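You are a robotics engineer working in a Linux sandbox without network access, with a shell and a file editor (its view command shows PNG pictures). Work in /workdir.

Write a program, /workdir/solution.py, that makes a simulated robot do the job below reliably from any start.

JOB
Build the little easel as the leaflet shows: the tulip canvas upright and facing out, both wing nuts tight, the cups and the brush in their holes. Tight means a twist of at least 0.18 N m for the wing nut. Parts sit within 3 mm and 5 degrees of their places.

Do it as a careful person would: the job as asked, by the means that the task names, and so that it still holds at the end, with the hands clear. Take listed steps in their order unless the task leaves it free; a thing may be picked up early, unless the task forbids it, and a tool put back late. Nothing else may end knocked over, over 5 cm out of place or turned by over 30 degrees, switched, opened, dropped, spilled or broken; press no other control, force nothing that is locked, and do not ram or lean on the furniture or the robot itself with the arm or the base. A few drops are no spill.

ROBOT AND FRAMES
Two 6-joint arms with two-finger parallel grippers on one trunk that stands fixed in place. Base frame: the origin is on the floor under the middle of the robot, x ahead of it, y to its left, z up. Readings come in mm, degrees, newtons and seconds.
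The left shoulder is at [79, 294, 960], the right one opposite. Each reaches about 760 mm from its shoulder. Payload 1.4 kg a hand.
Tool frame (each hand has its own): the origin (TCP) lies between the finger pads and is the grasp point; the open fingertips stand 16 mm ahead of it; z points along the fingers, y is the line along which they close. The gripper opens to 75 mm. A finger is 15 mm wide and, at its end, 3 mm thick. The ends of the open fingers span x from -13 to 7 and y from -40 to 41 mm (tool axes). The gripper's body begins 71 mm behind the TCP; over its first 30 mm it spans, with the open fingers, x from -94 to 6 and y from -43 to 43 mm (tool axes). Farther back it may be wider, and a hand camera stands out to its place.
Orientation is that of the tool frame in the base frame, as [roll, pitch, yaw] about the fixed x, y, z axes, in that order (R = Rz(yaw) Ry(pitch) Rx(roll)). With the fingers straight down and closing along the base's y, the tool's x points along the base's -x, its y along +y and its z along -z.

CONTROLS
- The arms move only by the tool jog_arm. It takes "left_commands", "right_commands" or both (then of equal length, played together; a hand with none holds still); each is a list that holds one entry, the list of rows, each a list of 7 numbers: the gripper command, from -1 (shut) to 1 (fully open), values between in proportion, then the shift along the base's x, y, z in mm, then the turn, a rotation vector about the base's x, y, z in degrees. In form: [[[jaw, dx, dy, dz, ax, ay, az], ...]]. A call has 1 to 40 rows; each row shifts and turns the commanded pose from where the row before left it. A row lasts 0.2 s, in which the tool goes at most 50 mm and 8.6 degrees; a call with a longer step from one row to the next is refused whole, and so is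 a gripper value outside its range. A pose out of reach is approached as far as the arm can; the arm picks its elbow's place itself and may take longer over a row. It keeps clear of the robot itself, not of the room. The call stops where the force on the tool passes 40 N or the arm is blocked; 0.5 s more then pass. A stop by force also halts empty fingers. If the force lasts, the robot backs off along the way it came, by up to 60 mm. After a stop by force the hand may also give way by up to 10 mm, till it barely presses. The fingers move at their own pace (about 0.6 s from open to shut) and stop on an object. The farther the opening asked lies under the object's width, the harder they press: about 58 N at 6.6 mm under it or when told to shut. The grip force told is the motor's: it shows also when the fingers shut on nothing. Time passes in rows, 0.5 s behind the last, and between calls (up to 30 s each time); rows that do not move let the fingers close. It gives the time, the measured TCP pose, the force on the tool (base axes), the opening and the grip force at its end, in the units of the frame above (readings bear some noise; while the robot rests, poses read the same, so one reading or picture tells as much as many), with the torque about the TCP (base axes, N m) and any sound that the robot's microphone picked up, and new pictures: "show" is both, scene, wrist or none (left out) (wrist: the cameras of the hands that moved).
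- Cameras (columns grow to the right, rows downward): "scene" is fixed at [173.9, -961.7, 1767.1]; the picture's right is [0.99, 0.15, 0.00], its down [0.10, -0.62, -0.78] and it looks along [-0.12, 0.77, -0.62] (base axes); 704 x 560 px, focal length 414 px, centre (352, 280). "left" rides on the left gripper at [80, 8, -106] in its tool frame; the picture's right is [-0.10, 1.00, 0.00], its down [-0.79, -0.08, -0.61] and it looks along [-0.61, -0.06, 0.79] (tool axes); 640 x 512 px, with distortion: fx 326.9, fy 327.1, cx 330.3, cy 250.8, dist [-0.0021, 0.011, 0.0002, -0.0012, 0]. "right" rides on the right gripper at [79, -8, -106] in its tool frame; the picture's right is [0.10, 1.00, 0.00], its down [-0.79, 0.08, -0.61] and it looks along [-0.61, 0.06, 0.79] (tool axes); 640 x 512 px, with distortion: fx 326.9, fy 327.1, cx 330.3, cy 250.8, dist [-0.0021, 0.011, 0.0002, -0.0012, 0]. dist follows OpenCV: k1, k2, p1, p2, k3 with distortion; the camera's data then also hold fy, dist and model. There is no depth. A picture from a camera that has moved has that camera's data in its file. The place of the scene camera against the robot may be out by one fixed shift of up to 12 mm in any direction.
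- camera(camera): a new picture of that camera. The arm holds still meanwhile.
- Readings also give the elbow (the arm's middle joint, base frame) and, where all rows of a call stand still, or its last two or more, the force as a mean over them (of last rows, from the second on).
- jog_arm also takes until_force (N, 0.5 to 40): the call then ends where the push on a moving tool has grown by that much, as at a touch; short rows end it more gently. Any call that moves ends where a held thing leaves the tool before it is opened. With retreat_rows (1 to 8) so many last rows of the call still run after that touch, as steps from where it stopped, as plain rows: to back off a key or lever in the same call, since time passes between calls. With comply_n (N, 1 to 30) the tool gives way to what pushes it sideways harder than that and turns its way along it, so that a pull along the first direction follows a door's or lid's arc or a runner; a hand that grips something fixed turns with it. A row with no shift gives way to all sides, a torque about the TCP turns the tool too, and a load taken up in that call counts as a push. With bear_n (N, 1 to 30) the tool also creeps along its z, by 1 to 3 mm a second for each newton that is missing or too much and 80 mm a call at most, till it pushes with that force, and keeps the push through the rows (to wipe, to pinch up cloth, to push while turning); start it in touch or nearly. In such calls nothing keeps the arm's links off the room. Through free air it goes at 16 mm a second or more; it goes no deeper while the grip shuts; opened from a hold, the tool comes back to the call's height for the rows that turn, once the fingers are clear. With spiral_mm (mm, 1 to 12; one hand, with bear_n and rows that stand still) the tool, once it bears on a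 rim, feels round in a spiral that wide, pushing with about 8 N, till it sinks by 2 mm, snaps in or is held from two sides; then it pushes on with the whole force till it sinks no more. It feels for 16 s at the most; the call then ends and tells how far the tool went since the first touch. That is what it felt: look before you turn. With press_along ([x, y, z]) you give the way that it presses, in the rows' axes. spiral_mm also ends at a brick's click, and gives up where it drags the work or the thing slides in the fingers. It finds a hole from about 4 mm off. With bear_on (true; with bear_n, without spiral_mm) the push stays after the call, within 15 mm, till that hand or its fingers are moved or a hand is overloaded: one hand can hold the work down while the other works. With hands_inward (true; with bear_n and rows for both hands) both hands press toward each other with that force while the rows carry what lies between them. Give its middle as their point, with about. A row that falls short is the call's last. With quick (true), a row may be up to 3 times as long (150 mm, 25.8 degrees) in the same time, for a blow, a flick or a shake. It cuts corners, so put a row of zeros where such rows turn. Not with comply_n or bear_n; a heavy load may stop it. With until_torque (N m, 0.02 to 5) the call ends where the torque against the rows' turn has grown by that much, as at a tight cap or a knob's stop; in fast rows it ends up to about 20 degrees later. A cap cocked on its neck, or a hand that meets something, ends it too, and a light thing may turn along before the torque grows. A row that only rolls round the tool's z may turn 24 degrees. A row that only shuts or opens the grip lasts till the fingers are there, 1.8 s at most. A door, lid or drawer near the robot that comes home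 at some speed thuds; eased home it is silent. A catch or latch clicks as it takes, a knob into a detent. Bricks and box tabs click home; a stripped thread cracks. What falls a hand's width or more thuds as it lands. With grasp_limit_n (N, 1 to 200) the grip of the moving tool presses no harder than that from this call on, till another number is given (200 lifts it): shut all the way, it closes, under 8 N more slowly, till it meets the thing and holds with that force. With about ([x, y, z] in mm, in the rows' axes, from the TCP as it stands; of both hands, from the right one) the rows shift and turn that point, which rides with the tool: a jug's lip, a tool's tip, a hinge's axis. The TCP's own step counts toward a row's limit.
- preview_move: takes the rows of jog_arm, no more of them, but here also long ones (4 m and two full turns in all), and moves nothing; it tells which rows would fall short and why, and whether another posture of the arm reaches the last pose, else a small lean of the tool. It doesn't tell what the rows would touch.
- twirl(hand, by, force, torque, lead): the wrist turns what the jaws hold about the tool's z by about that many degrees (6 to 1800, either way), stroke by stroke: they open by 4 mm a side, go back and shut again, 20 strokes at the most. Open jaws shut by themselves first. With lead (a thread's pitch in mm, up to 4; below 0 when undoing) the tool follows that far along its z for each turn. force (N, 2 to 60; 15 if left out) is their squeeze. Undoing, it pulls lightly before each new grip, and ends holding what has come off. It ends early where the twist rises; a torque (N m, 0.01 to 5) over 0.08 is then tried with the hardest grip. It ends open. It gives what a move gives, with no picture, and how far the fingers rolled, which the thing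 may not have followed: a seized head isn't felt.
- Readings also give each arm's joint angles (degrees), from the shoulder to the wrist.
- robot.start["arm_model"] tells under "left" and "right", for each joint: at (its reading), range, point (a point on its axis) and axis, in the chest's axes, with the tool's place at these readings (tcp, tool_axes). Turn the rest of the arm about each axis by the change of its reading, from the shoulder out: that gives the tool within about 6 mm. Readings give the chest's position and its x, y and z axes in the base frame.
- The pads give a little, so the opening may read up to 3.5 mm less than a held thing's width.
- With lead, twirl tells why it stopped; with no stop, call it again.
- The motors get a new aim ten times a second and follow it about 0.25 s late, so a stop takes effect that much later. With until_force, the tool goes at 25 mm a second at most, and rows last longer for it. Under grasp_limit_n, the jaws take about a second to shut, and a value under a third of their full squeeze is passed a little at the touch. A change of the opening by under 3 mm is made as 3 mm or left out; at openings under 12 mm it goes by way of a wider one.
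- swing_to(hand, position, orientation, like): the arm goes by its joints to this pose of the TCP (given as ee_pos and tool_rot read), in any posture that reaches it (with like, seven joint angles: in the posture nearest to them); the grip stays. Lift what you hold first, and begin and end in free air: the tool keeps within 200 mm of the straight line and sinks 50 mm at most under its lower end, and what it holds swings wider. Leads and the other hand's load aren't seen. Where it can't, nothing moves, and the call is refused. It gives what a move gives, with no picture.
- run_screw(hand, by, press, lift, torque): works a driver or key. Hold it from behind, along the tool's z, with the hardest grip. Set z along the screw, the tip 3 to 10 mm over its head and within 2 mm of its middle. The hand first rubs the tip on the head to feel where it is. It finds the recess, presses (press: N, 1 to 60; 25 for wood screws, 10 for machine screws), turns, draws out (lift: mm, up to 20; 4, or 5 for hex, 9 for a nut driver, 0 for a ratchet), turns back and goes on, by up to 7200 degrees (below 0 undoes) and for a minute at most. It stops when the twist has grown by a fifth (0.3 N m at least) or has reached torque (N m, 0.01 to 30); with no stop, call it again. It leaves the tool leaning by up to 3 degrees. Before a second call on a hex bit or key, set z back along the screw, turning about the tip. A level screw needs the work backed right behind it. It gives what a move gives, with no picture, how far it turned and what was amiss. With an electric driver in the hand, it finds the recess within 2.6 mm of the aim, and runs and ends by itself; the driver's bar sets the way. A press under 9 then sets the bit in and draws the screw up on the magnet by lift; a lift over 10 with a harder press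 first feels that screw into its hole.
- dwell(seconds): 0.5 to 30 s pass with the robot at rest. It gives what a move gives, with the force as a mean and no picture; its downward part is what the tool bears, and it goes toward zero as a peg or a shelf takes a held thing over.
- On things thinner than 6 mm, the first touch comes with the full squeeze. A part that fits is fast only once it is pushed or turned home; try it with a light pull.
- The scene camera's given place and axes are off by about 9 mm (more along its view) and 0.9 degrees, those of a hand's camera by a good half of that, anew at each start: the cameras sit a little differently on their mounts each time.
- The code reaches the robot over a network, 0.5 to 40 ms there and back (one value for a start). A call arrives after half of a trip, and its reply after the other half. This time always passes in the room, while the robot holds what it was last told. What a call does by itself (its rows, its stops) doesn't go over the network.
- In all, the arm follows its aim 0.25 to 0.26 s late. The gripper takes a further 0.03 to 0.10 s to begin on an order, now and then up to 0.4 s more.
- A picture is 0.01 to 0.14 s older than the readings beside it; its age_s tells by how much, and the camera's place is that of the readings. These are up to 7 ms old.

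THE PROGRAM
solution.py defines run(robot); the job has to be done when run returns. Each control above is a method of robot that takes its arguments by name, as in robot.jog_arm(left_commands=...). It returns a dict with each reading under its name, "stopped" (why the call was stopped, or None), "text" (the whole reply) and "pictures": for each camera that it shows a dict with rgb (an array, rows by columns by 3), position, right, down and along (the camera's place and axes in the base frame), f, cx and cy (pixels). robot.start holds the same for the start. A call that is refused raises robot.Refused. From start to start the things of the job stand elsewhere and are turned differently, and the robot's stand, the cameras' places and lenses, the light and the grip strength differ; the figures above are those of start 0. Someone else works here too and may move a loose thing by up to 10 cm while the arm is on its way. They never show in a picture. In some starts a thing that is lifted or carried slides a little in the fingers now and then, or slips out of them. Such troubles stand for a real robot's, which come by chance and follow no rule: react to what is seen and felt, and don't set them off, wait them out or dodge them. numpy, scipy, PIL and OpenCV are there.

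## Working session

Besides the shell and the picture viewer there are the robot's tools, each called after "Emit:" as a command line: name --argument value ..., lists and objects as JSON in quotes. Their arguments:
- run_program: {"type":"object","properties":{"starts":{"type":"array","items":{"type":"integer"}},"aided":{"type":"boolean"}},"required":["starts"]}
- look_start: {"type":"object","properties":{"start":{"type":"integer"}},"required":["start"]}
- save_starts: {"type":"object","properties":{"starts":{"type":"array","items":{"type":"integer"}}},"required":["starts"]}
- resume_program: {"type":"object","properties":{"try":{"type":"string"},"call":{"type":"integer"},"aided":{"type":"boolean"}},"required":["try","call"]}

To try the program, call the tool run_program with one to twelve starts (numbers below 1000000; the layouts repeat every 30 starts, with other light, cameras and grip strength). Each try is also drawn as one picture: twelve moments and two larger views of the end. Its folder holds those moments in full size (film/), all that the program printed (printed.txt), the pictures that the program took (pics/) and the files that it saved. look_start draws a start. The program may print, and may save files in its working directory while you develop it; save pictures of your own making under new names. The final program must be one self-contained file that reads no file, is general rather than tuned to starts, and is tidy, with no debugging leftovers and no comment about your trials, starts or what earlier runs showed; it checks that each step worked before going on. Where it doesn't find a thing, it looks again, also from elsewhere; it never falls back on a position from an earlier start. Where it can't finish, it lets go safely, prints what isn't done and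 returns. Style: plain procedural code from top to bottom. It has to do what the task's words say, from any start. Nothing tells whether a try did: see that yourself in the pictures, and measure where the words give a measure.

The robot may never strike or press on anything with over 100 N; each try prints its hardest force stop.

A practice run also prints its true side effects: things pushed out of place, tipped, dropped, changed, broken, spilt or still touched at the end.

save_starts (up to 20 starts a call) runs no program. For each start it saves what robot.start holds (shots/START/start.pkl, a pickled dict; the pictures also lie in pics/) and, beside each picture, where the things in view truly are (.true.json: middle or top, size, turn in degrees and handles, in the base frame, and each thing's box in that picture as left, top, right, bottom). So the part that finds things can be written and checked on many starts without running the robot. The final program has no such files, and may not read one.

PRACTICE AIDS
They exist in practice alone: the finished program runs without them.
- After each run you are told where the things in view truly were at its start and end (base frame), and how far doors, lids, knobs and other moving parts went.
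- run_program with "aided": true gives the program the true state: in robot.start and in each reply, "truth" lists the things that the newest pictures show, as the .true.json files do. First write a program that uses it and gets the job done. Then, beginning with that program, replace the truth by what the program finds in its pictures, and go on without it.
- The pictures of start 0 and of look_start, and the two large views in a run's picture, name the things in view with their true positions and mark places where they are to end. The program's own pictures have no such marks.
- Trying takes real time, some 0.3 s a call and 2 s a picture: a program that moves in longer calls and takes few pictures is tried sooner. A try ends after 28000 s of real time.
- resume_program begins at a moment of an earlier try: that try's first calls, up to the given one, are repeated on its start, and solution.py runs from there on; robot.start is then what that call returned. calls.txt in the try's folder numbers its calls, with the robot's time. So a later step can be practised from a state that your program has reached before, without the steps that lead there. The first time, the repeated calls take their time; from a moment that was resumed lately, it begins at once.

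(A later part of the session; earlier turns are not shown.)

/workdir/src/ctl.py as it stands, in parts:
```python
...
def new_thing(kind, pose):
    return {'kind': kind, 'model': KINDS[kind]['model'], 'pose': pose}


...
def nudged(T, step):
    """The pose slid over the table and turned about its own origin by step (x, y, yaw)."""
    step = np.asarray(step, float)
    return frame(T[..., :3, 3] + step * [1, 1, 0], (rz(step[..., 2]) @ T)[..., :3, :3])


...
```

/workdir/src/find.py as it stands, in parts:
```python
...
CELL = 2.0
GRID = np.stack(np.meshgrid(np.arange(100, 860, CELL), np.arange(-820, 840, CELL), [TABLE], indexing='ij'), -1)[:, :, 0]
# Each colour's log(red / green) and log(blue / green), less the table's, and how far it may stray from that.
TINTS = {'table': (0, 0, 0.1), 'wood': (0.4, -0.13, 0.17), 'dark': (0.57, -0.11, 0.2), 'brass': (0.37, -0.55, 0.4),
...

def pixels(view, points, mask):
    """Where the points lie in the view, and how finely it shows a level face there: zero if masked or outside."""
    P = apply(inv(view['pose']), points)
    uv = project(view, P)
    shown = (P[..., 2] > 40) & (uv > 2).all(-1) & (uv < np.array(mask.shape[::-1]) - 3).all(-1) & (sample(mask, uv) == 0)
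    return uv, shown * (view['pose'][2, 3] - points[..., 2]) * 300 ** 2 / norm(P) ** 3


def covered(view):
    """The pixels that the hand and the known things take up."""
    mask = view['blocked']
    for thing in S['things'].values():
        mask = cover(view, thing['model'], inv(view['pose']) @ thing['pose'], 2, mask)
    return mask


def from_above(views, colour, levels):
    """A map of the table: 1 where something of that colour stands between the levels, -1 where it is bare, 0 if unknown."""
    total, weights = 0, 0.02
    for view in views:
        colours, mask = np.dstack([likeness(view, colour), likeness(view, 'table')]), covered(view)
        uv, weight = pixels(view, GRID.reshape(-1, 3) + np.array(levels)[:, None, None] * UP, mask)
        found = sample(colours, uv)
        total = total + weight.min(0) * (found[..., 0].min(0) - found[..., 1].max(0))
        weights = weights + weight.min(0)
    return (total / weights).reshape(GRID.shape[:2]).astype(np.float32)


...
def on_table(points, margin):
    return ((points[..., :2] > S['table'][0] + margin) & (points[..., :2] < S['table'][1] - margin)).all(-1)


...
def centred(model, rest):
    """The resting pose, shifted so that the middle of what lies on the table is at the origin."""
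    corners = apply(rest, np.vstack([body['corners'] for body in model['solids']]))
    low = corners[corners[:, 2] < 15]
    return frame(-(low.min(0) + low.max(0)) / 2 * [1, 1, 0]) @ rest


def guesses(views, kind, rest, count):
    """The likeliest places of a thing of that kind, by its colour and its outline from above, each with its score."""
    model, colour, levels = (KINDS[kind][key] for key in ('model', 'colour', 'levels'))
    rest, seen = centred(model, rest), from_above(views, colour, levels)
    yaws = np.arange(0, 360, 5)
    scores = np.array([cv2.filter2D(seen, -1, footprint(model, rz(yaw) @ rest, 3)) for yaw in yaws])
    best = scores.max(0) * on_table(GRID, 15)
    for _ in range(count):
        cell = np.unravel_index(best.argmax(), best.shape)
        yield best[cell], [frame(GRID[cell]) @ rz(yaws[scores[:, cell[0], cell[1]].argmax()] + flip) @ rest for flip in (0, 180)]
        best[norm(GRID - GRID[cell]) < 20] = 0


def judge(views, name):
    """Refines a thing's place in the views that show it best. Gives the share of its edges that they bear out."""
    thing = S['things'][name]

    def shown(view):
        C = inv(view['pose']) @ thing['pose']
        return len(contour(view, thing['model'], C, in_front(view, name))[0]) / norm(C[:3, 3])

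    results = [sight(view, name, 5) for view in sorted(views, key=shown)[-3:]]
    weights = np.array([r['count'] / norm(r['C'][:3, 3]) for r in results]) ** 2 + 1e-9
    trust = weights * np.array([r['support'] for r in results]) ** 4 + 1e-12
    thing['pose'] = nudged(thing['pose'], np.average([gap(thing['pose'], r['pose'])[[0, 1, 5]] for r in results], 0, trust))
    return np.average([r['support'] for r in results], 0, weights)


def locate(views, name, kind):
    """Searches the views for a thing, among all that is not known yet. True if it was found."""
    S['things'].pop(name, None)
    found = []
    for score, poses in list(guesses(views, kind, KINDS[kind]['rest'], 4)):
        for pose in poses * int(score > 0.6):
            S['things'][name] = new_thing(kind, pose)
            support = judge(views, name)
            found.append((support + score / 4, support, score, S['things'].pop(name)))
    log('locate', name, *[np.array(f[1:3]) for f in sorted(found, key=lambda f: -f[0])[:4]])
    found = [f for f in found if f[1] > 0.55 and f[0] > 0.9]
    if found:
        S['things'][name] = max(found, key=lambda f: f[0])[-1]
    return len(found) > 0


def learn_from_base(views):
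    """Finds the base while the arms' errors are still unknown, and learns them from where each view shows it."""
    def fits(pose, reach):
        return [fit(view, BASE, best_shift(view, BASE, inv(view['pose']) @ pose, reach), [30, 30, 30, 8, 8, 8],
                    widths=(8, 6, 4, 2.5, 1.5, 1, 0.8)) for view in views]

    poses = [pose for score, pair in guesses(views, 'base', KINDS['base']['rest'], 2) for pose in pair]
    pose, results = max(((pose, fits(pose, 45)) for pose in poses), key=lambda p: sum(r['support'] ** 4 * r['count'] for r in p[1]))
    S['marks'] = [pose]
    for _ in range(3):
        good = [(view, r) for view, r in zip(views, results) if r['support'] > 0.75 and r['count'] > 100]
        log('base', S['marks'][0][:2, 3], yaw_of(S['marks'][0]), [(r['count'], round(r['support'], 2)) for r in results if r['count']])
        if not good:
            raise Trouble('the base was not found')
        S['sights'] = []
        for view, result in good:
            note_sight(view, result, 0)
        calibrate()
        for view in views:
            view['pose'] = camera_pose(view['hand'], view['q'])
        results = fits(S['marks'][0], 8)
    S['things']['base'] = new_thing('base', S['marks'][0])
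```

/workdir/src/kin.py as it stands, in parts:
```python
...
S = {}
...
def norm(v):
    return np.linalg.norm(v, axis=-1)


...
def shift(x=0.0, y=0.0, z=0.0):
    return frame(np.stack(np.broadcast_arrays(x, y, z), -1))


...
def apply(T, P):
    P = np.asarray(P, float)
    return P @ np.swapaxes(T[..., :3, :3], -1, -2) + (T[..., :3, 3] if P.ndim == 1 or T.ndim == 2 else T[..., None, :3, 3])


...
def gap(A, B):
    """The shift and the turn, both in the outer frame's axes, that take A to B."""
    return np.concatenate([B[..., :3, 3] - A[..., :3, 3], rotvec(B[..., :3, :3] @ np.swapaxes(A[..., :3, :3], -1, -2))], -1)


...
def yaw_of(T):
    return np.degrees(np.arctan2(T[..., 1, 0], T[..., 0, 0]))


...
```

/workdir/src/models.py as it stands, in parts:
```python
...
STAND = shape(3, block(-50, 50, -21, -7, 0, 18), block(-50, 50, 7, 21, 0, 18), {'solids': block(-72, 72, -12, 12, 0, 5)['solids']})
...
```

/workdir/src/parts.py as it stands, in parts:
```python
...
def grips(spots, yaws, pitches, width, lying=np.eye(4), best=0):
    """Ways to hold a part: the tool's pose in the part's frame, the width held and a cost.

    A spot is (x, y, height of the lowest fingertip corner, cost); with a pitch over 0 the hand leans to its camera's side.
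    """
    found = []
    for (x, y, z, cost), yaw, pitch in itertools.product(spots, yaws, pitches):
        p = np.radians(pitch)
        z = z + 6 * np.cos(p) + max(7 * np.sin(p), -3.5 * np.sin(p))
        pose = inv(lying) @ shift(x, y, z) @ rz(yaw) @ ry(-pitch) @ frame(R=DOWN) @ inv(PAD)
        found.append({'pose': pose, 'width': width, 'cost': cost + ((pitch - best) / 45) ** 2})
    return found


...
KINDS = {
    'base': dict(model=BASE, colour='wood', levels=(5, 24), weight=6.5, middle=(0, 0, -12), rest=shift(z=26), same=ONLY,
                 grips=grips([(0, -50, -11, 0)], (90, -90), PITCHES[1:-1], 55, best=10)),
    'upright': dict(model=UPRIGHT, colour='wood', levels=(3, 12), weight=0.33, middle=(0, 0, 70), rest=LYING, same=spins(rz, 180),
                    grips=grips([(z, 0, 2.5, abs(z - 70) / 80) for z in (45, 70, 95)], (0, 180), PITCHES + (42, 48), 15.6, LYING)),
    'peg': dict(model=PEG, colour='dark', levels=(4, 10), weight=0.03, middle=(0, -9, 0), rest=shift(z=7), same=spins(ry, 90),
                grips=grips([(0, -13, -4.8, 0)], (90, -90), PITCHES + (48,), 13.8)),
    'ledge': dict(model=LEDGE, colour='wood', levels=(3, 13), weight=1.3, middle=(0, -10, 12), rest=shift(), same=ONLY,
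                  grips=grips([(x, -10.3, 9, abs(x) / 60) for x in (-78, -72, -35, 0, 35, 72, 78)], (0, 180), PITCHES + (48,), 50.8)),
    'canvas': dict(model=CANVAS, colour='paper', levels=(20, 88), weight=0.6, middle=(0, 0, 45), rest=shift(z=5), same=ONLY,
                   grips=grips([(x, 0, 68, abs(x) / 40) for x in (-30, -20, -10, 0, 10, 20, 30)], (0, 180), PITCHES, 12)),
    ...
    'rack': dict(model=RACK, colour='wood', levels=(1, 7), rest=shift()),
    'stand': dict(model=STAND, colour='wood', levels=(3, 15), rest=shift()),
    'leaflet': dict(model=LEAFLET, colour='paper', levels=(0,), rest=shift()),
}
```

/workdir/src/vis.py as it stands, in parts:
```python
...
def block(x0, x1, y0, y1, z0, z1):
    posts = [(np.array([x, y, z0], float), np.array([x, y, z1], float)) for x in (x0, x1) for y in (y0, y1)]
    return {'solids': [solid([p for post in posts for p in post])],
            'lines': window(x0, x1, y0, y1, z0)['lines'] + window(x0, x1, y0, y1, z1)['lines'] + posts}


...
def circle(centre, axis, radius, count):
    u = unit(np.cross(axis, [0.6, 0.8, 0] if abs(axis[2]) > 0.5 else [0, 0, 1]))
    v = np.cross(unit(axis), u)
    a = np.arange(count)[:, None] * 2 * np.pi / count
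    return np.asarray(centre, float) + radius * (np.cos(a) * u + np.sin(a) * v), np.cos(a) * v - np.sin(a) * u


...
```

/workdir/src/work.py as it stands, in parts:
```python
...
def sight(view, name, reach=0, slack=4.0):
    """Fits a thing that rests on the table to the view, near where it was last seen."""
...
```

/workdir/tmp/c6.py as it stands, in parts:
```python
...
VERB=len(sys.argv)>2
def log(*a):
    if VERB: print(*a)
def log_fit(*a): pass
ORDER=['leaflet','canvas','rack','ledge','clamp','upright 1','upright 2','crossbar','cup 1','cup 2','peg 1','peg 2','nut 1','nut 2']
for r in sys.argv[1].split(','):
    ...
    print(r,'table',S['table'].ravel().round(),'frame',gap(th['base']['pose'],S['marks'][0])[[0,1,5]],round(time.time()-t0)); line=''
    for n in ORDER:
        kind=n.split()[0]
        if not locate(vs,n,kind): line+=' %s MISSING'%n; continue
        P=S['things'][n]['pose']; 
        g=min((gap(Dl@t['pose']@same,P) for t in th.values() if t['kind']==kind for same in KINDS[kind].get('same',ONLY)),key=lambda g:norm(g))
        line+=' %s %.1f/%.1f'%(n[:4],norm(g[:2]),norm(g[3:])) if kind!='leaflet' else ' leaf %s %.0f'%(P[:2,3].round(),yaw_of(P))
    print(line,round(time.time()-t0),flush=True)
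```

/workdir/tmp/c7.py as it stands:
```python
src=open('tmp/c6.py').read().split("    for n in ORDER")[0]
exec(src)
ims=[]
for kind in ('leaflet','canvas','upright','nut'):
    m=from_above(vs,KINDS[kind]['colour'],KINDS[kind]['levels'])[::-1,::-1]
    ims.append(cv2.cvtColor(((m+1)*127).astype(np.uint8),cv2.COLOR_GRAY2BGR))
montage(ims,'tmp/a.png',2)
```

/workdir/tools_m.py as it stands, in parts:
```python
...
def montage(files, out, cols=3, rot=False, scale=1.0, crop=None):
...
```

View /workdir/tmp/a.png

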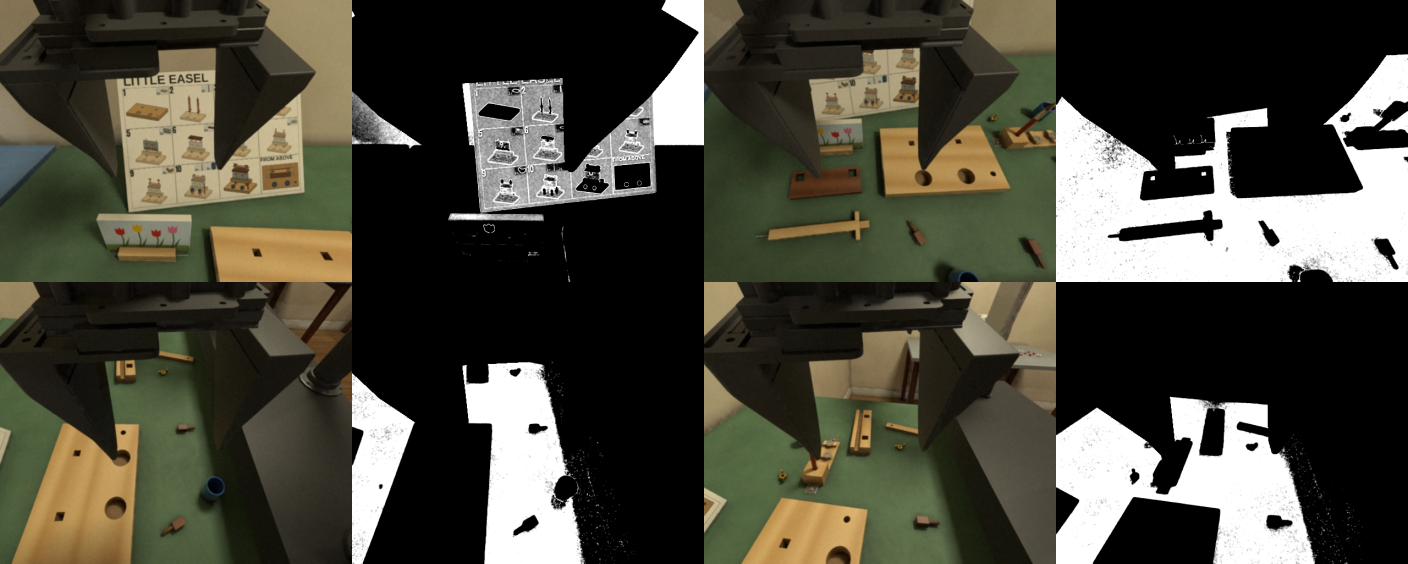

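```bash
cd /workdir && python - <<'EOF'
s=open('src/find.py').read()
a=s.index("# Each colour's"); b=s.index("def pixels")
s=s[:a]+'''# Each colour's log(red / green) and log(blue / green), less the table's, and how far each may stray from that.
TINTS = {'table': ((-0.02, 0), (0.11, 0.22)), 'wood': ((0.4, -0.14), (0.17, 0.25)), 'dark': ((0.6, -0.12), (0.22, 0.3)),
         'brass': ((0.37, -0.7), (0.3, 0.45)), 'blue': ((-0.22, 0.6), (0.3, 0.35)), 'paper': ((0.3, 0.1), (0.2, 0.3)),
         'steel': ((0.3, 0.08), (0.17, 0.2)), 'red': ((1.0, -0.1), (0.55, 0.45))}


def likeness(view, colour):
    """How much each pixel is of that colour."""
    if 'tint' not in view:
        level = np.log(view['rgb'] + 3)
        tint = level[..., [0, 2]] - level[..., 1:2]
        green = tint[(tint < [-0.02, -0.2]).all(-1) & (view['blocked'] == 0)]
        view['tint'] = tint - (np.median(green, 0) if len(green) > 3000 else [-0.12, -0.41])
    return np.clip(1.5 - norm((view['tint'] - TINTS[colour][0]) / TINTS[colour][1]), 0, 1).astype(np.float32)


'''+s[b:]
open('src/find.py','w').write(s)
EOF
python tmp/c7.py 35; (python tmp/c6.py 35,38,47,48,50 > tmp/o1.txt & python tmp/c6.py 52,54,56,57,58 > tmp/o2.txt; wait; cat tmp/o1.txt tmp/o2.txt)
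```

```text
35 table [ 168. -424.  804.  764.] frame [0.4  0.02 0.07] 7
35 table [ 168. -424.  804.  764.] frame [0.4  0.02 0.07] 11
 leaf [566. 257.] -81 canv 2.0/179.7 rack 1.3/0.0 ledg 0.4/0.6 clam 2.0/0.4 upri 3.0/0.4 upright 2 MISSING cros 1.7/0.3 cup  2.8/5.7 cup  1.2/7.3 peg  2.4/0.7 peg  2.2/0.5 nut  1.4/0.9 nut  0.9/0.6 56
38 table [ 220. -580.  858.  620.] frame [-0. -0.  0.] 10
 leaflet MISSING canv 2.7/0.2 rack MISSING ledg 2.4/0.3 clam 0.9/0.6 upri 1.0/0.2 upri 2.0/0.4 cros 2.4/0.0 cup  4.9/3.0 cup  1.8/4.0 peg  1.6/0.1 peg  1.8/1.5 nut  1.4/0.1 nut  1.8/0.9 59
47 table [ 144. -766.  814.  424.] frame [0. 0. 0.] 8
 leaf [ 613. -284.] -91 canvas MISSING rack 0.7/0.1 ledg 0.8/0.1 clam 0.9/0.4 upri 2.0/0.3 upri 4.6/0.3 cros 1.6/0.4 cup  1.5/6.1 cup  1.8/3.1 peg  0.5/0.3 peg  0.7/1.9 nut 1 MISSING nut 2 MISSING 53
48 table [ 286. -630.  858.  574.] frame [ 1.36 -0.49 -0.01] 9
 leaf [745. -85.] -85 canvas MISSING rack 1.2/0.5 ledg 1.0/0.6 clam 2.2/0.1 upri 3.0/0.6 upri 2.3/0.3 cros 0.4/0.1 cup  4.7/0.5 cup  1.1/2.5 peg  1.1/0.6 peg  2.1/0.3 nut  2.0/1.2 nut  2.2/1.6 49
50 table [ 224. -676.  858.  516.] frame [ 0.   -0.01 -0.  ] 8
 leaflet MISSING canvas MISSING rack 0.7/0.1 ledg 0.8/0.4 clam 0.6/0.0 upri 0.8/0.2 upri 2.4/0.4 cros 1.4/0.4 cup  1.0/2.8 cup  2.3/4.2 peg  1.2/0.7 peg 2 MISSING nut  0.8/3.1 nut 2 MISSING 47
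52 table [ 282. -628.  858.  572.] frame [ 1.5  -2.01 -0.37] 11
 leaflet MISSING canv 3.6/179.6 rack 1.8/0.2 ledge MISSING clam 1.6/0.4 upri 2.4/0.0 upri 0.3/0.6 cros 2.2/0.9 cup  6.7/2.3 cup  1.9/3.3 peg  1.4/0.6 peg  0.6/0.1 nut  2.1/2.6 nut  0.5/2.8 54
54 table [ 184. -738.  856.  466.] frame [-0. -0. -0.] 9
 leaf [ 655. -170.] -92 canv 1.1/0.3 rack 1.5/0.5 ledg 4.3/0.4 clam 1.8/0.3 upri 2.5/0.4 upri 0.8/0.6 cros 3.6/0.1 cup  2.0/1.8 cup  0.8/6.2 peg  3.2/0.8 peg  2.6/0.8 nut  0.8/0.2 nut  1.2/0.5 60
56 table [ 278. -730.  858.  462.] frame [-0.69  0.58  0.21] 7
 leaf [ 739. -138.] -94 canvas MISSING rack 0.7/0.1 ledg 1.0/0.1 clam 0.8/0.4 upri 0.3/0.1 upri 0.8/0.3 cros 0.9/0.1 cup  0.9/3.5 cup  2.6/2.5 peg  1.0/0.3 peg  0.9/1.7 nut 1 MISSING nut 2 MISSING 60
57 table [ 178. -432.  832.  760.] frame [ 0.25 -0.02  0.04] 8
 leaflet MISSING canv 2.0/179.5 rack 1.1/0.3 ledg 0.9/0.1 clam 1.2/0.0 upri 1.5/0.3 upright 2 MISSING cros 1.7/0.7 cup  0.9/2.4 cup  1.3/2.6 peg  2.5/0.5 peg 2 MISSING nut  2.4/0.4 nut  2.5/0.3 51
58 table [ 168. -478.  804.  714.] frame [0. 0. 0.] 9
 leaflet MISSING canvas MISSING rack 3.5/0.5 ledg 3.4/1.1 clam 3.0/0.2 upri 2.4/0.6 upright 2 MISSING cros 2.2/0.2 cup  4.9/4.9 cup  4.4/0.9 peg  2.0/0.8 peg 2 MISSING nut  1.1/0.1 nut 2 MISSING 48
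```

```bash
cd /workdir && sed -i 's/    for n in ORDER:/    for n in ORDER:\n        if VERB: print("   true",[t["pose"][:2,3].round() for t in th.values() if t["kind"]==n.split()[0]])/' tmp/c6.py; (python tmp/c6.py 38,47,50 v > tmp/o1.txt & python tmp/c6.py 52,56,58 v > tmp/o2.txt; wait; cat tmp/o1.txt tmp/o2.txt | grep -B1 "locate \(leaf\|canvas\|rack\|nut\|ledge\)\|table" | grep -v "^--\|calibrate" | paste -s -d' ' | sed 's/   true/\ntrue/g; s/array//g' | cut -c1-170)
```

```text
38 table [ 220. -580.  858.  620.] frame [-0. -0.  0.] 14 
true [([659.,  49.])] locate leaflet [0.65 0.73] [0.59 0.72] [0.46 0.73] [0.38 0.72] 
true [([565., 259.])] locate canvas [0.83 0.68] [0.83 0.68] 
true [([ 554., -181.])] locate rack [0.24 1.18] [0.23 1.18] [0.23 1.01] [0.21 1.03] 
true [([ 432., -251.])] locate ledge [0.82 0.82] [0.46 0.82] [0.24 0.81] [0.23 0.81] 
true [([ 353., -143.]), ([ 411., -142.])] locate nut 1 [0.68 1.12] [0.68 1.12] [0.67 1.04] [0.66 1.04] 
true [([ 353., -143.]), ([ 411., -142.])] locate nut 2 [0.67 1.04] [0.66 1.04] [0.74 0.69] [0.73 0.69] 47 table [ 144. -766.  814.  424.] frame [0. 0. 0.] 12 
true [([ 566., -149.])] locate leaflet [0.78 0.69] [0.52 0.76] [0.37 0.75] [0.32 0.72] 
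true [([472.,  62.])] locate canvas [0.3  0.71] [0.3  0.71] [0.31 0.61] [0.31 0.61] 
true [([ 461., -378.])] locate rack [0.68 1.01] [0.36 0.78] [0.3  1.01] [0.3  0.78] 
true [([ 382., -534.])] locate ledge [0.87 0.78] [0.87 0.73] [0.67 0.7 ] [0.48 0.73] 
true [([ 224., -351.]), ([ 483., -122.])] locate nut 1 [0.57 0.99] [0.56 0.99] [0.56 0.82] [0.53 0.82] 
true [([ 224., -351.]), ([ 483., -122.])] locate nut 2 [0.57 0.99] [0.56 0.99] [0.56 0.82] [0.53 0.82] 50 table [ 224. -676.  858.  516.] frame [ 0.   -0.01 -0.  ] 12 
true [([662., -51.])] locate leaflet [0.48 0.62] [0.46 0.63] [0.42 0.62] [0.41 0.62] 
true [([567., 159.])] locate canvas [0.33 0.6 ] [0.33 0.6 ] 
true [([ 558., -281.])] locate rack [0.67 1.17] [0.28 1.17] [0.23 0.94] [0.23 0.94] 
true [([ 658., -394.])] locate ledge [0.87 0.94] [0.86 0.8 ] [0.77 0.82] [0.6  0.94] 
true [([633., -93.]), ([ 406., -452.])] locate nut 1 [0.72 0.91] [0.61 1.07] [0.61 1.07] [0.55 0.91] 
true [([633., -93.]), ([ 406., -452.])] locate nut 2 [0.61 1.07] [0.61 1.07] 52 table [ 282. -628.  858.  572.] frame [ 1.5  -2.01 -0.37] 12 
true [([721.,  -0.])] locate leaflet [0.62 0.7 ] [0.59 0.67] [0.53 0.72] [0.46 0.62] 
true [([628., 210.])] locate canvas [0.88 0.66] [0.88 0.66] 
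true [([ 615., -229.])] locate rack [0.71 1.11] [0.5  0.92] [0.32 0.92] [0.26 1.11] 
true [([ 575., -459.])] locate ledge [0.22 0.76] [0.24 0.69] [0.22 0.69] [0.21 0.69] 
true [([347., -37.]), ([ 516., -281.])] locate nut 1 [0.68 1.15] [0.67 1.15] [0.71 0.92] [0.7  0.92] 
true [([347., -37.]), ([ 516., -281.])] locate nut 2 [0.71 0.92] [0.7  0.92] [0.72 0.75] [0.71 0.75] 56 table [ 278. -730.  858.  462.] frame [-0.69  0.58  0.21] 9 
true [([ 722., -108.])] locate leaflet [0.81 0.63] [0.55 0.67] [0.49 0.67] [0.42 0.69] 
true [([629., 103.])] locate canvas [0.37 0.73] [0.37 0.73] [0.28 0.61] [0.28 0.61] 
true [([ 614., -337.])] locate rack [0.66 1.01] [0.32 1.01] [0.21 1.  ] [0.21 0.96] 
true [([ 503., -563.])] locate ledge [0.76 0.75] [0.34 0.75] [0.22 0.81] [0.2  0.79] 
true [([481., -72.]), ([ 568., -424.])] locate nut 1 [0.66 0.93] [0.66 0.93] [0.65 0.98] [0.64 0.98] 
true [([481., -72.]), ([ 568., -424.])] locate nut 2 [0.66 0.93] [0.66 0.93] [0.65 0.98] [0.64 0.98] 58 table [ 168. -478.  804.  714.] frame [0. 0. 0.] 10 
true [([561., 146.])] locate leaflet [0.72 0.65] [0.52 0.68] [0.43 0.65] [0.35 0.66] 
true [([469., 358.])] locate canvas [0.55 0.63] [0.55 0.63] [0.37 0.63] [0.37 0.63] 
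true [([453., -82.])] locate rack [0.68 1.24] [0.58 0.96] [0.33 0.96] [0.25 1.24] 
true [([ 371., -159.])] locate ledge [0.89 0.9 ] [0.89 0.84] [0.55 0.75] [0.51 0.8 ] 
true [([524., 196.]), ([275., 166.])] locate nut 1 [0.66 1.16] [0.64 1.16] [0.61 1.03] [0.61 1.03] 
true [([524., 196.]), ([275., 166.])] locate nut 2 [0.61 1.03] [0.61 1.03] [0.67 0.76] [0.58 0.76]
```

```bash
cd /workdir && python - <<'EOF'
s=open('src/find.py').read()
s=s.replace("""'paper': ((0.3, 0.1), (0.2, 0.3)),""","""'paper': ((0.25, 0.15), (0.2, 0.3)),""")
s=s.replace("(found[..., 0].min(0) - found[..., 1].max(0))","(found[..., 0].mean(0) - found[..., 1].max(0) * (1 + found[..., 0].mean(0)))")
s=s.replace("def judge(views, name):","def judge(views, name, reach):").replace("sight(view, name, 5) for","sight(view, name, reach, max(reach, 4)) for")
s=s.replace("""            support = judge(views, name)
            found.append((support + score / 4,""","""            judge(views, name, reach)
            support = judge(views, name, 2)
            found.append((support + score / 3,""")
s=s.replace("""    found = []
    for score""","""    found, reach = [], np.clip(np.ptp(KINDS[kind]['model']['points'], axis=0).max() / 12, 5, 30)
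    for score""").replace("int(score > 0.6)","int(score > 0.5)").replace("f[1] > 0.55 and f[0] > 0.9","f[1] > 0.5 and f[0] > 0.85")
open('src/find.py','w').write(s)
s=open('src/parts.py').read()
s=s.replace("levels=(20, 88)","levels=(0, 45, 80, 92)").replace("levels=(3, 13)","levels=(3, 24)")
open('src/parts.py','w').write(s)
s=open('tmp/c6.py').read()
s=s.replace("ORDER=['leaflet','canvas','rack','ledge',","ORDER=['leaflet','canvas','ledge','rack',").replace("""        if VERB: print("   true",[t["pose"][:2,3].round() for t in th.values() if t["kind"]==n.split()[0]])\n""","")
s=s.replace("    if VERB: print(*a)","    if VERB: print(*a)\n    if a[0]=='locate': global LAST; LAST=a[2] if len(a)>2 else ''").replace("line+=' %s MISSING'%n","line+=' %s MISSING%s'%(n,LAST)").replace("line+=' %s %.1f/%.1f'%(n[:4],norm(g[:2]),norm(g[3:]))","line+=' %s %.0f/%.0f(%.0f)'%(n[:3],norm(g[:2]),norm(g[3:]),100*(LAST[0]+LAST[1]/3))").replace("""' leaf %s %.0f'%(P[:2,3].round(),yaw_of(P))""","""' leaf %s %.0f %s'%(P[:2,3].round(),yaw_of(P),LAST)""")
open('tmp/c6.py','w').write(s)
EOF
(python tmp/c6.py 35,38,47,48,50 > tmp/o1.txt & python tmp/c6.py 52,54,56,57,58 > tmp/o2.txt; wait; cat tmp/o1.txt tmp/o2.txt | grep -v table)
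```

```text
 leaf [566. 258.] -81 [0.83 0.64] can 2/180(109) led 0/1(136) rac 1/0(103) cla 2/0(138) upr 3/0(122) upright 2 MISSING[0.36 0.77] cro 2/0(134) cup 3/6(122) cup 1/7(119) peg 2/1(122) peg 2/1(102) nut 1/1(111) nut 4/1(106) 94
 leaf [1004.    1.] 95 [0.89 0.72] can 1/0(103) led 2/0(114) rack MISSING[0.24 1.23] cla 1/1(137) upr 1/0(121) upr 2/0(118) cro 2/0(123) cup 5/3(129) cup 2/4(120) peg 2/0(117) peg 3/2(112) nut 1/0(110) nut 2/0(105) 88
 leaf [ 613. -284.] -91 [0.8  0.76] canvas MISSING[0.32 0.78] led 1/0(119) rac 1/0(107) cla 1/1(135) upr 2/0(116) upr 5/0(100) cro 2/0(121) cup 2/6(134) cup 2/3(130) peg 0/0(129) peg 1/2(109) nut 1/1(101) nut 2/3(87) 90
 leaf [1034.  -29.] 94 [0.87 0.71] canvas MISSING[0.44 0.69] led 1/1(117) rac 1/0(109) cla 2/0(141) upr 3/1(121) upr 2/0(114) cro 0/0(140) cup 5/0(131) cup 1/2(125) peg 1/0(127) peg 2/0(120) nut 2/1(110) nut 2/1(100) 84
 leaf [692. -52.] -92 [0.84 0.62] can 4/0(88) led 1/0(118) rac 1/0(106) cla 1/0(136) upr 1/0(117) upr 2/0(116) cro 1/0(139) cup 1/3(131) cup 2/4(128) peg 1/1(125) peg 1/1(116) nut 1/3(104) nut 2/0(103) 96
 leaf [1030. -107.] 88 [0.82 0.74] can 3/0(110) led 9/1(104) rac 2/0(108) cla 2/0(135) upr 2/0(123) upr 0/1(117) cro 2/1(133) cup 2/3(133) cup 7/2(131) peg 1/1(126) peg 1/0(117) nut 2/1(112) nut 1/0(106) 89
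 leaf [ 657. -168.] -92 [0.84 0.7 ] can 1/0(104) led 4/0(118) rac 1/1(102) cla 2/0(133) upr 3/0(120) upr 1/1(113) cro 4/0(141) cup 2/2(127) cup 1/6(119) peg 3/1(118) peg 3/1(116) nut 1/0(116) nut 1/1(106) 92
 leaf [ 740. -138.] -94 [0.81 0.69] can 4/180(91) led 3/0(109) rac 0/0(98) cla 1/0(129) upr 0/0(113) upr 1/0(111) cro 1/0(134) cup 1/4(129) cup 2/3(118) peg 1/1(122) peg 1/2(121) nut 1/1(102) nut 1/1(100) 89
 leaf [584.  80.] -90 [0.83 0.59] can 2/1(111) led 1/0(131) rac 1/0(108) cla 1/0(142) upr 1/0(126) upright 2 MISSING[0.26 0.77] cro 2/1(122) cup 1/2(124) cup 1/3(115) peg 2/1(116) peg 2/1(97) nut 2/1(114) nut 1/1(104) 88
 leaf [570. 209.] -90 [0.71 0.68] can 2/179(105) led 3/1(135) rac 3/0(111) cla 3/0(141) upr 2/1(119) upright 2 MISSING[0.32 0.81] cro 2/0(142) cup 5/5(135) cup 4/1(130) peg 2/1(111) peg 1/1(97) nut 1/0(106) nut 4/1(96) 90
```

```bash
cd /workdir && python - <<'EOF'
s=open('src/find.py').read()
a=s.index("def judge"); b=s.index("def learn_from_base")
s=s[:a]+'''def judge(views, name, reach):
    """Refines a thing's place in the views. Gives the share of its edges that they bear out."""
    thing = S['things'][name]
    results = [sight(view, name, reach, max(reach, 4)) for view in views]
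    weights = np.array([r['count'] / norm(r['C'][:3, 3]) for r in results]) ** 2 + 1e-9
    trust = weights * np.array([r['support'] for r in results]) ** 6 + 1e-15
    thing['pose'] = nudged(thing['pose'], np.average([gap(thing['pose'], r['pose'])[[0, 1, 5]] for r in results], 0, trust))
    return np.average([r['support'] for r in results], 0, weights)


def locate(views, name, kind):
    """Searches the views for a thing, among all that is not known yet. True if it was found."""
    S['things'].pop(name, None)
    points, masks, found = KINDS[kind]['model']['points'], [covered(view) for view in views], []
    for score, poses in list(guesses(views, kind, KINDS[kind]['rest'], 5)):
        shown = [np.sqrt(pixels(view, apply(poses[0], points), mask)[1].clip(0)).sum() for view, mask in zip(views, masks)]
        best = [views[k] for k in np.argsort(shown)[-3:]]
        for pose in poses * int(score > 0.5):
            S['things'][name] = new_thing(kind, pose)
            judge(best, name, np.clip(np.ptp(points, axis=0).max() / 12, 5, 30))
            support = judge(best, name, 2) * on_table(S['things'][name]['pose'][:3, 3], 0)
            found.append((support + score / 3, support, score, S['things'].pop(name)))
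    log('locate', name, *[np.array(f[1:3]) for f in sorted(found, key=lambda f: -f[0])[:4]])
    found = [f for f in found if f[1] > 0.5 and f[0] > 0.85]
    if found:
        S['things'][name] = max(found, key=lambda f: f[0])[-1]
    return len(found) > 0


'''+s[b:]
open('src/find.py','w').write(s)
EOF
cat > tmp/c7.py <<'EOF'
src=open('tmp/c6.py').read().split("    for n in ORDER")[0]
ims=[]
for r,pre,kind in (('38',['leaflet','ledge'],'rack'),('47',['leaflet'],'canvas'),('48',['leaflet'],'canvas')):
    sys.argv=['',r]; exec(src)
    for p in pre: locate(vs,p,p)
    m=from_above(vs,KINDS[kind]['colour'],KINDS[kind]['levels']); im=cv2.cvtColor(((m+1)*127).astype(np.uint8),cv2.COLOR_GRAY2BGR)
    t=(Dl@th[kind]['pose']); 
    for sc,ps in guesses(vs,kind,KINDS[kind]['rest'],5): 
        print(kind,sc,gap(t,ps[0])[[0,1,5]]); c=(ps[0][:2,3]-GRID[0,0,:2])/CELL; cv2.circle(im,(int(c[1]),int(c[0])),2,(0,0,255),-1)
    c=((t[:2,3]-GRID[0,0,:2])/CELL).astype(int); cv2.circle(im,(int(c[1]),int(c[0])),2,(0,255,0),-1)
    ims.append(cv2.resize(im[c[0]-80:c[0]+80,c[1]-120:c[1]+120][::-1,::-1],None,fx=2,fy=2))
montage(ims,'tmp/a.png',3)
EOF
python tmp/c7.py
```

```text
Traceback (most recent call last):
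  File "/workdir/tmp/c7.py", line 4, in <module>
    sys.argv=['',r]; exec(src)
    ^^^
NameError: name 'sys' is not defined. Did you forget to import 'sys'?
```

View /workdir/tmp/a.png

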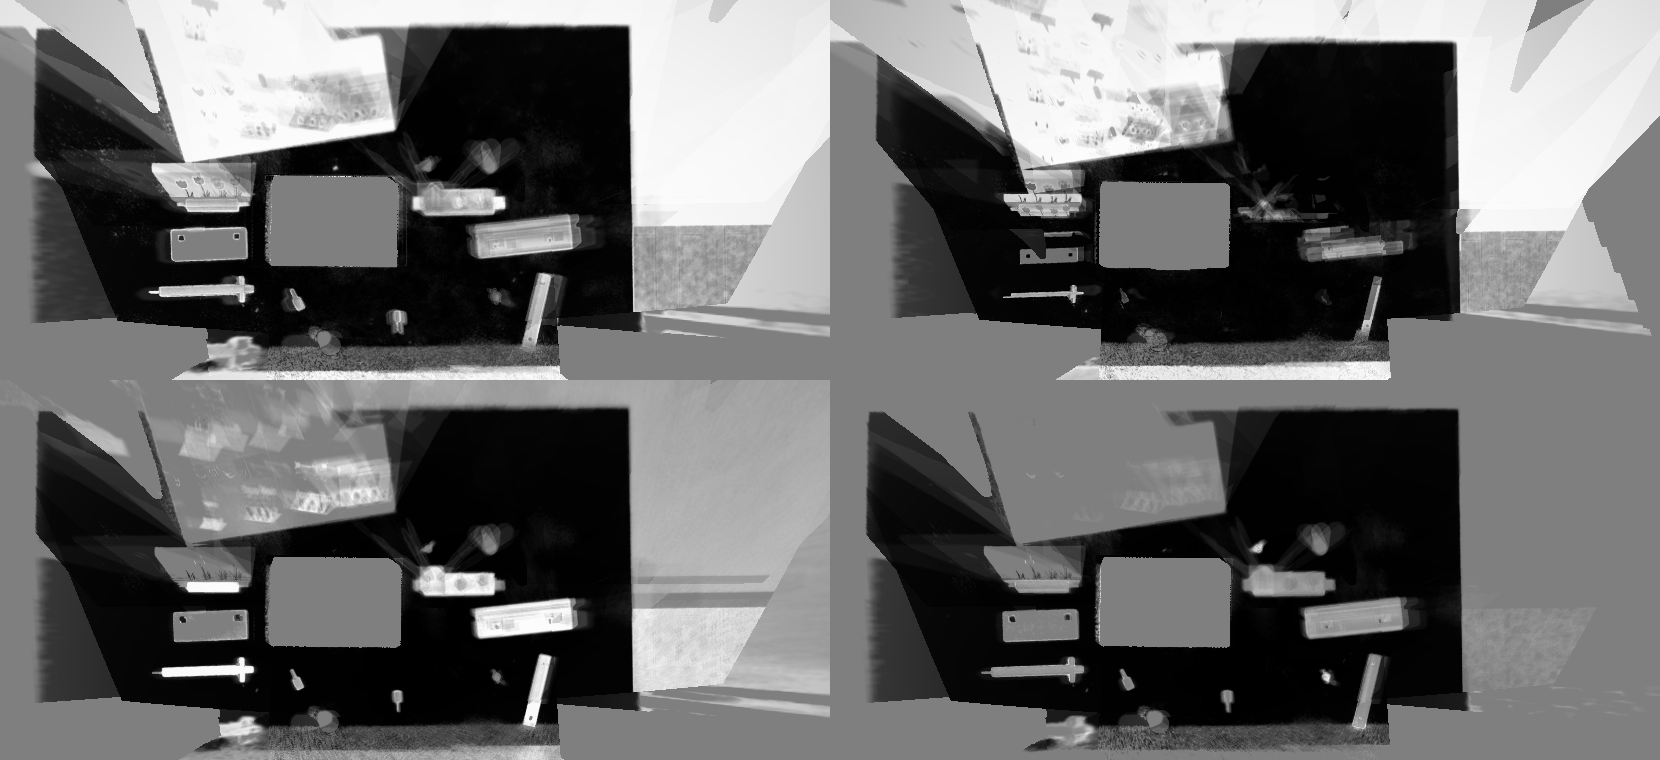

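```bash
cd /workdir && python - <<'EOF'
s=open('src/find.py').read()
s=s.replace("""    model, colour, levels = (KINDS[kind][key] for key in ('model', 'colour', 'levels'))
    rest, seen = centred(model, rest), from_above(views, colour, levels)
""","""    model = KINDS[kind].get('sign', KINDS[kind]['model'])
    rest, seen = centred(model, rest), from_above(views, KINDS[kind]['colour'], KINDS[kind]['levels'])
""")
s=s.replace("(found[..., 0].mean(0) - found[..., 1].max(0) * (1 + found[..., 0].mean(0)))","(found[..., 0].min(0) - found[..., 1].max(0))")
open('src/find.py','w').write(s)
s=open('src/parts.py').read()
s=s.replace("colour='paper', levels=(0, 45, 80, 92),","sign=block(-50, 50, -21, -7, -5, 13), colour='wood', levels=(3, 15),")
s=s.replace("    'stand': dict(model=STAND, colour='wood', levels=(3, 15), rest=shift()),\n","    'stand': dict(model=STAND),\n")
open('src/parts.py','w').write(s)
s=open('tmp/c6.py').read()
s=s.replace("['leaflet','canvas','ledge','rack','clamp','upright 1','upright 2','crossbar',","['leaflet','ledge','rack','clamp','upright 1','upright 2','crossbar','canvas',")
open('tmp/c6.py','w').write(s)
EOF
sed -i "1i import sys" tmp/c7.py; sed -i "s/,('47',\['leaflet'\],'canvas'),('48',\['leaflet'\],'canvas'))/,)/" tmp/c7.py; python tmp/c7.py; (python tmp/c6.py 35,38,47,48,50 > tmp/o1.txt & python tmp/c6.py 52,54,56,57,58 > tmp/o2.txt; wait; cat tmp/o1.txt tmp/o2.txt | grep -v table)
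```

```text
38 table [ 220. -580.  858.  620.] frame [-0. -0.  0.] 9
rack 1.1822697 [ 136.87 -224.44  170.01]
rack 1.0256889 [ 132.87 -244.44  170.01]
rack 1.0214113 [ 138.87 -204.44  170.01]
rack 1.0131367 [-0.44 -1.2   0.01]
rack 1.0114676 [-152.8   346.99  175.01]
 leaf [567. 258.] -81 [0.84 0.57] led 1/1(138) rac 2/0(102) cla 2/0(139) upr 3/0(123) upright 2 MISSING[0.46 0.65] cro 2/0(134) can 1/180(118) cup 3/6(117) cup 1/7(116) peg 2/0(120) peg 2/1(103) nut 1/1(110) nut 1/2(112) 88
 leaf [708. -18.] -90 [0.86 0.67] led 1/0(113) rac 1/0(101) cla 1/1(138) upr 0/0(121) upr 1/0(113) cro 2/0(125) can 1/180(112) cup 6/3(125) cup 1/4(117) peg 2/0(115) peg 2/1(107) nut 2/0(107) nut 2/0(102) 85
 leaf [ 613. -284.] -91 [0.8 0.7] led 1/0(119) rac 1/0(107) cla 1/0(136) upr 1/0(115) upr 5/0(105) cro 2/0(119) can 3/0(114) cup 2/6(131) cup 2/3(118) peg 1/0(128) peg 1/1(101) nut 2/2(90) nut 2 MISSING[0.57 0.82] 75
 leaf [744. -77.] -87 [0.86 0.62] led 1/1(114) rac 1/1(108) cla 2/0(143) upr 4/1(119) upr 2/0(117) cro 0/0(141) can 2/179(118) cup 5/0(127) cup 1/3(119) peg 1/0(123) peg 2/1(122) nut 2/1(106) nut 3/1(102) 82
 leaf [692. -51.] -92 [0.86 0.57] led 1/0(120) rac 1/0(106) cla 1/0(139) upr 0/0(121) upr 2/1(115) cro 1/0(139) can 2/179(102) cup 1/3(127) cup 2/4(124) peg 1/1(124) peg 1/0(115) nut 2/0(99) nut 1/4(93) 94
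 leaf [ 742. -157.] -88 [0.8  0.69] led 10/1(104) rac 2/0(108) cla 2/0(137) upr 2/0(123) upr 1/1(118) cro 2/1(132) can 3/0(115) cup 2/3(130) cup 5/2(127) peg 1/1(123) peg 1/0(115) nut 2/2(105) nut 2/1(102) 82
 leaf [ 657. -169.] -92 [0.84 0.66] led 4/0(118) rac 1/1(102) cla 2/0(137) upr 2/0(122) upr 1/1(109) cro 4/0(141) can 1/0(111) cup 2/2(122) cup 0/6(122) peg 2/2(114) peg 3/2(113) nut 1/0(114) nut 1/1(103) 88
 leaf [ 740. -137.] -94 [0.81 0.64] led 3/0(109) rac 1/0(100) cla 1/0(131) upr 2/0(114) upr 1/0(114) cro 1/0(134) can 4/180(95) cup 1/4(127) cup 3/3(112) peg 1/1(125) peg 1/2(120) nut 1/0(97) nut 1/1(97) 78
 leaf [584.  81.] -91 [0.84 0.59] led 1/0(131) rac 1/0(108) cla 1/0(143) upr 1/0(128) upright 2 MISSING[0.33 0.61] cro 2/1(124) can 2/1(116) cup 1/2(122) cup 1/3(110) peg 3/0(103) peg 2/0(91) nut 2/0(113) nut 1/1(102) 88
 leaf [572. 208.] -90 [0.72 0.63] led 3/1(136) rac 3/0(110) cla 3/0(142) upr 3/1(121) upright 2 MISSING[0.35 0.83] cro 2/0(143) can 2/1(113) cup 5/5(129) cup 4/1(128) peg 2/1(110) peg 1/1(95) nut 1/0(104) nut 5/1(95) 85
```

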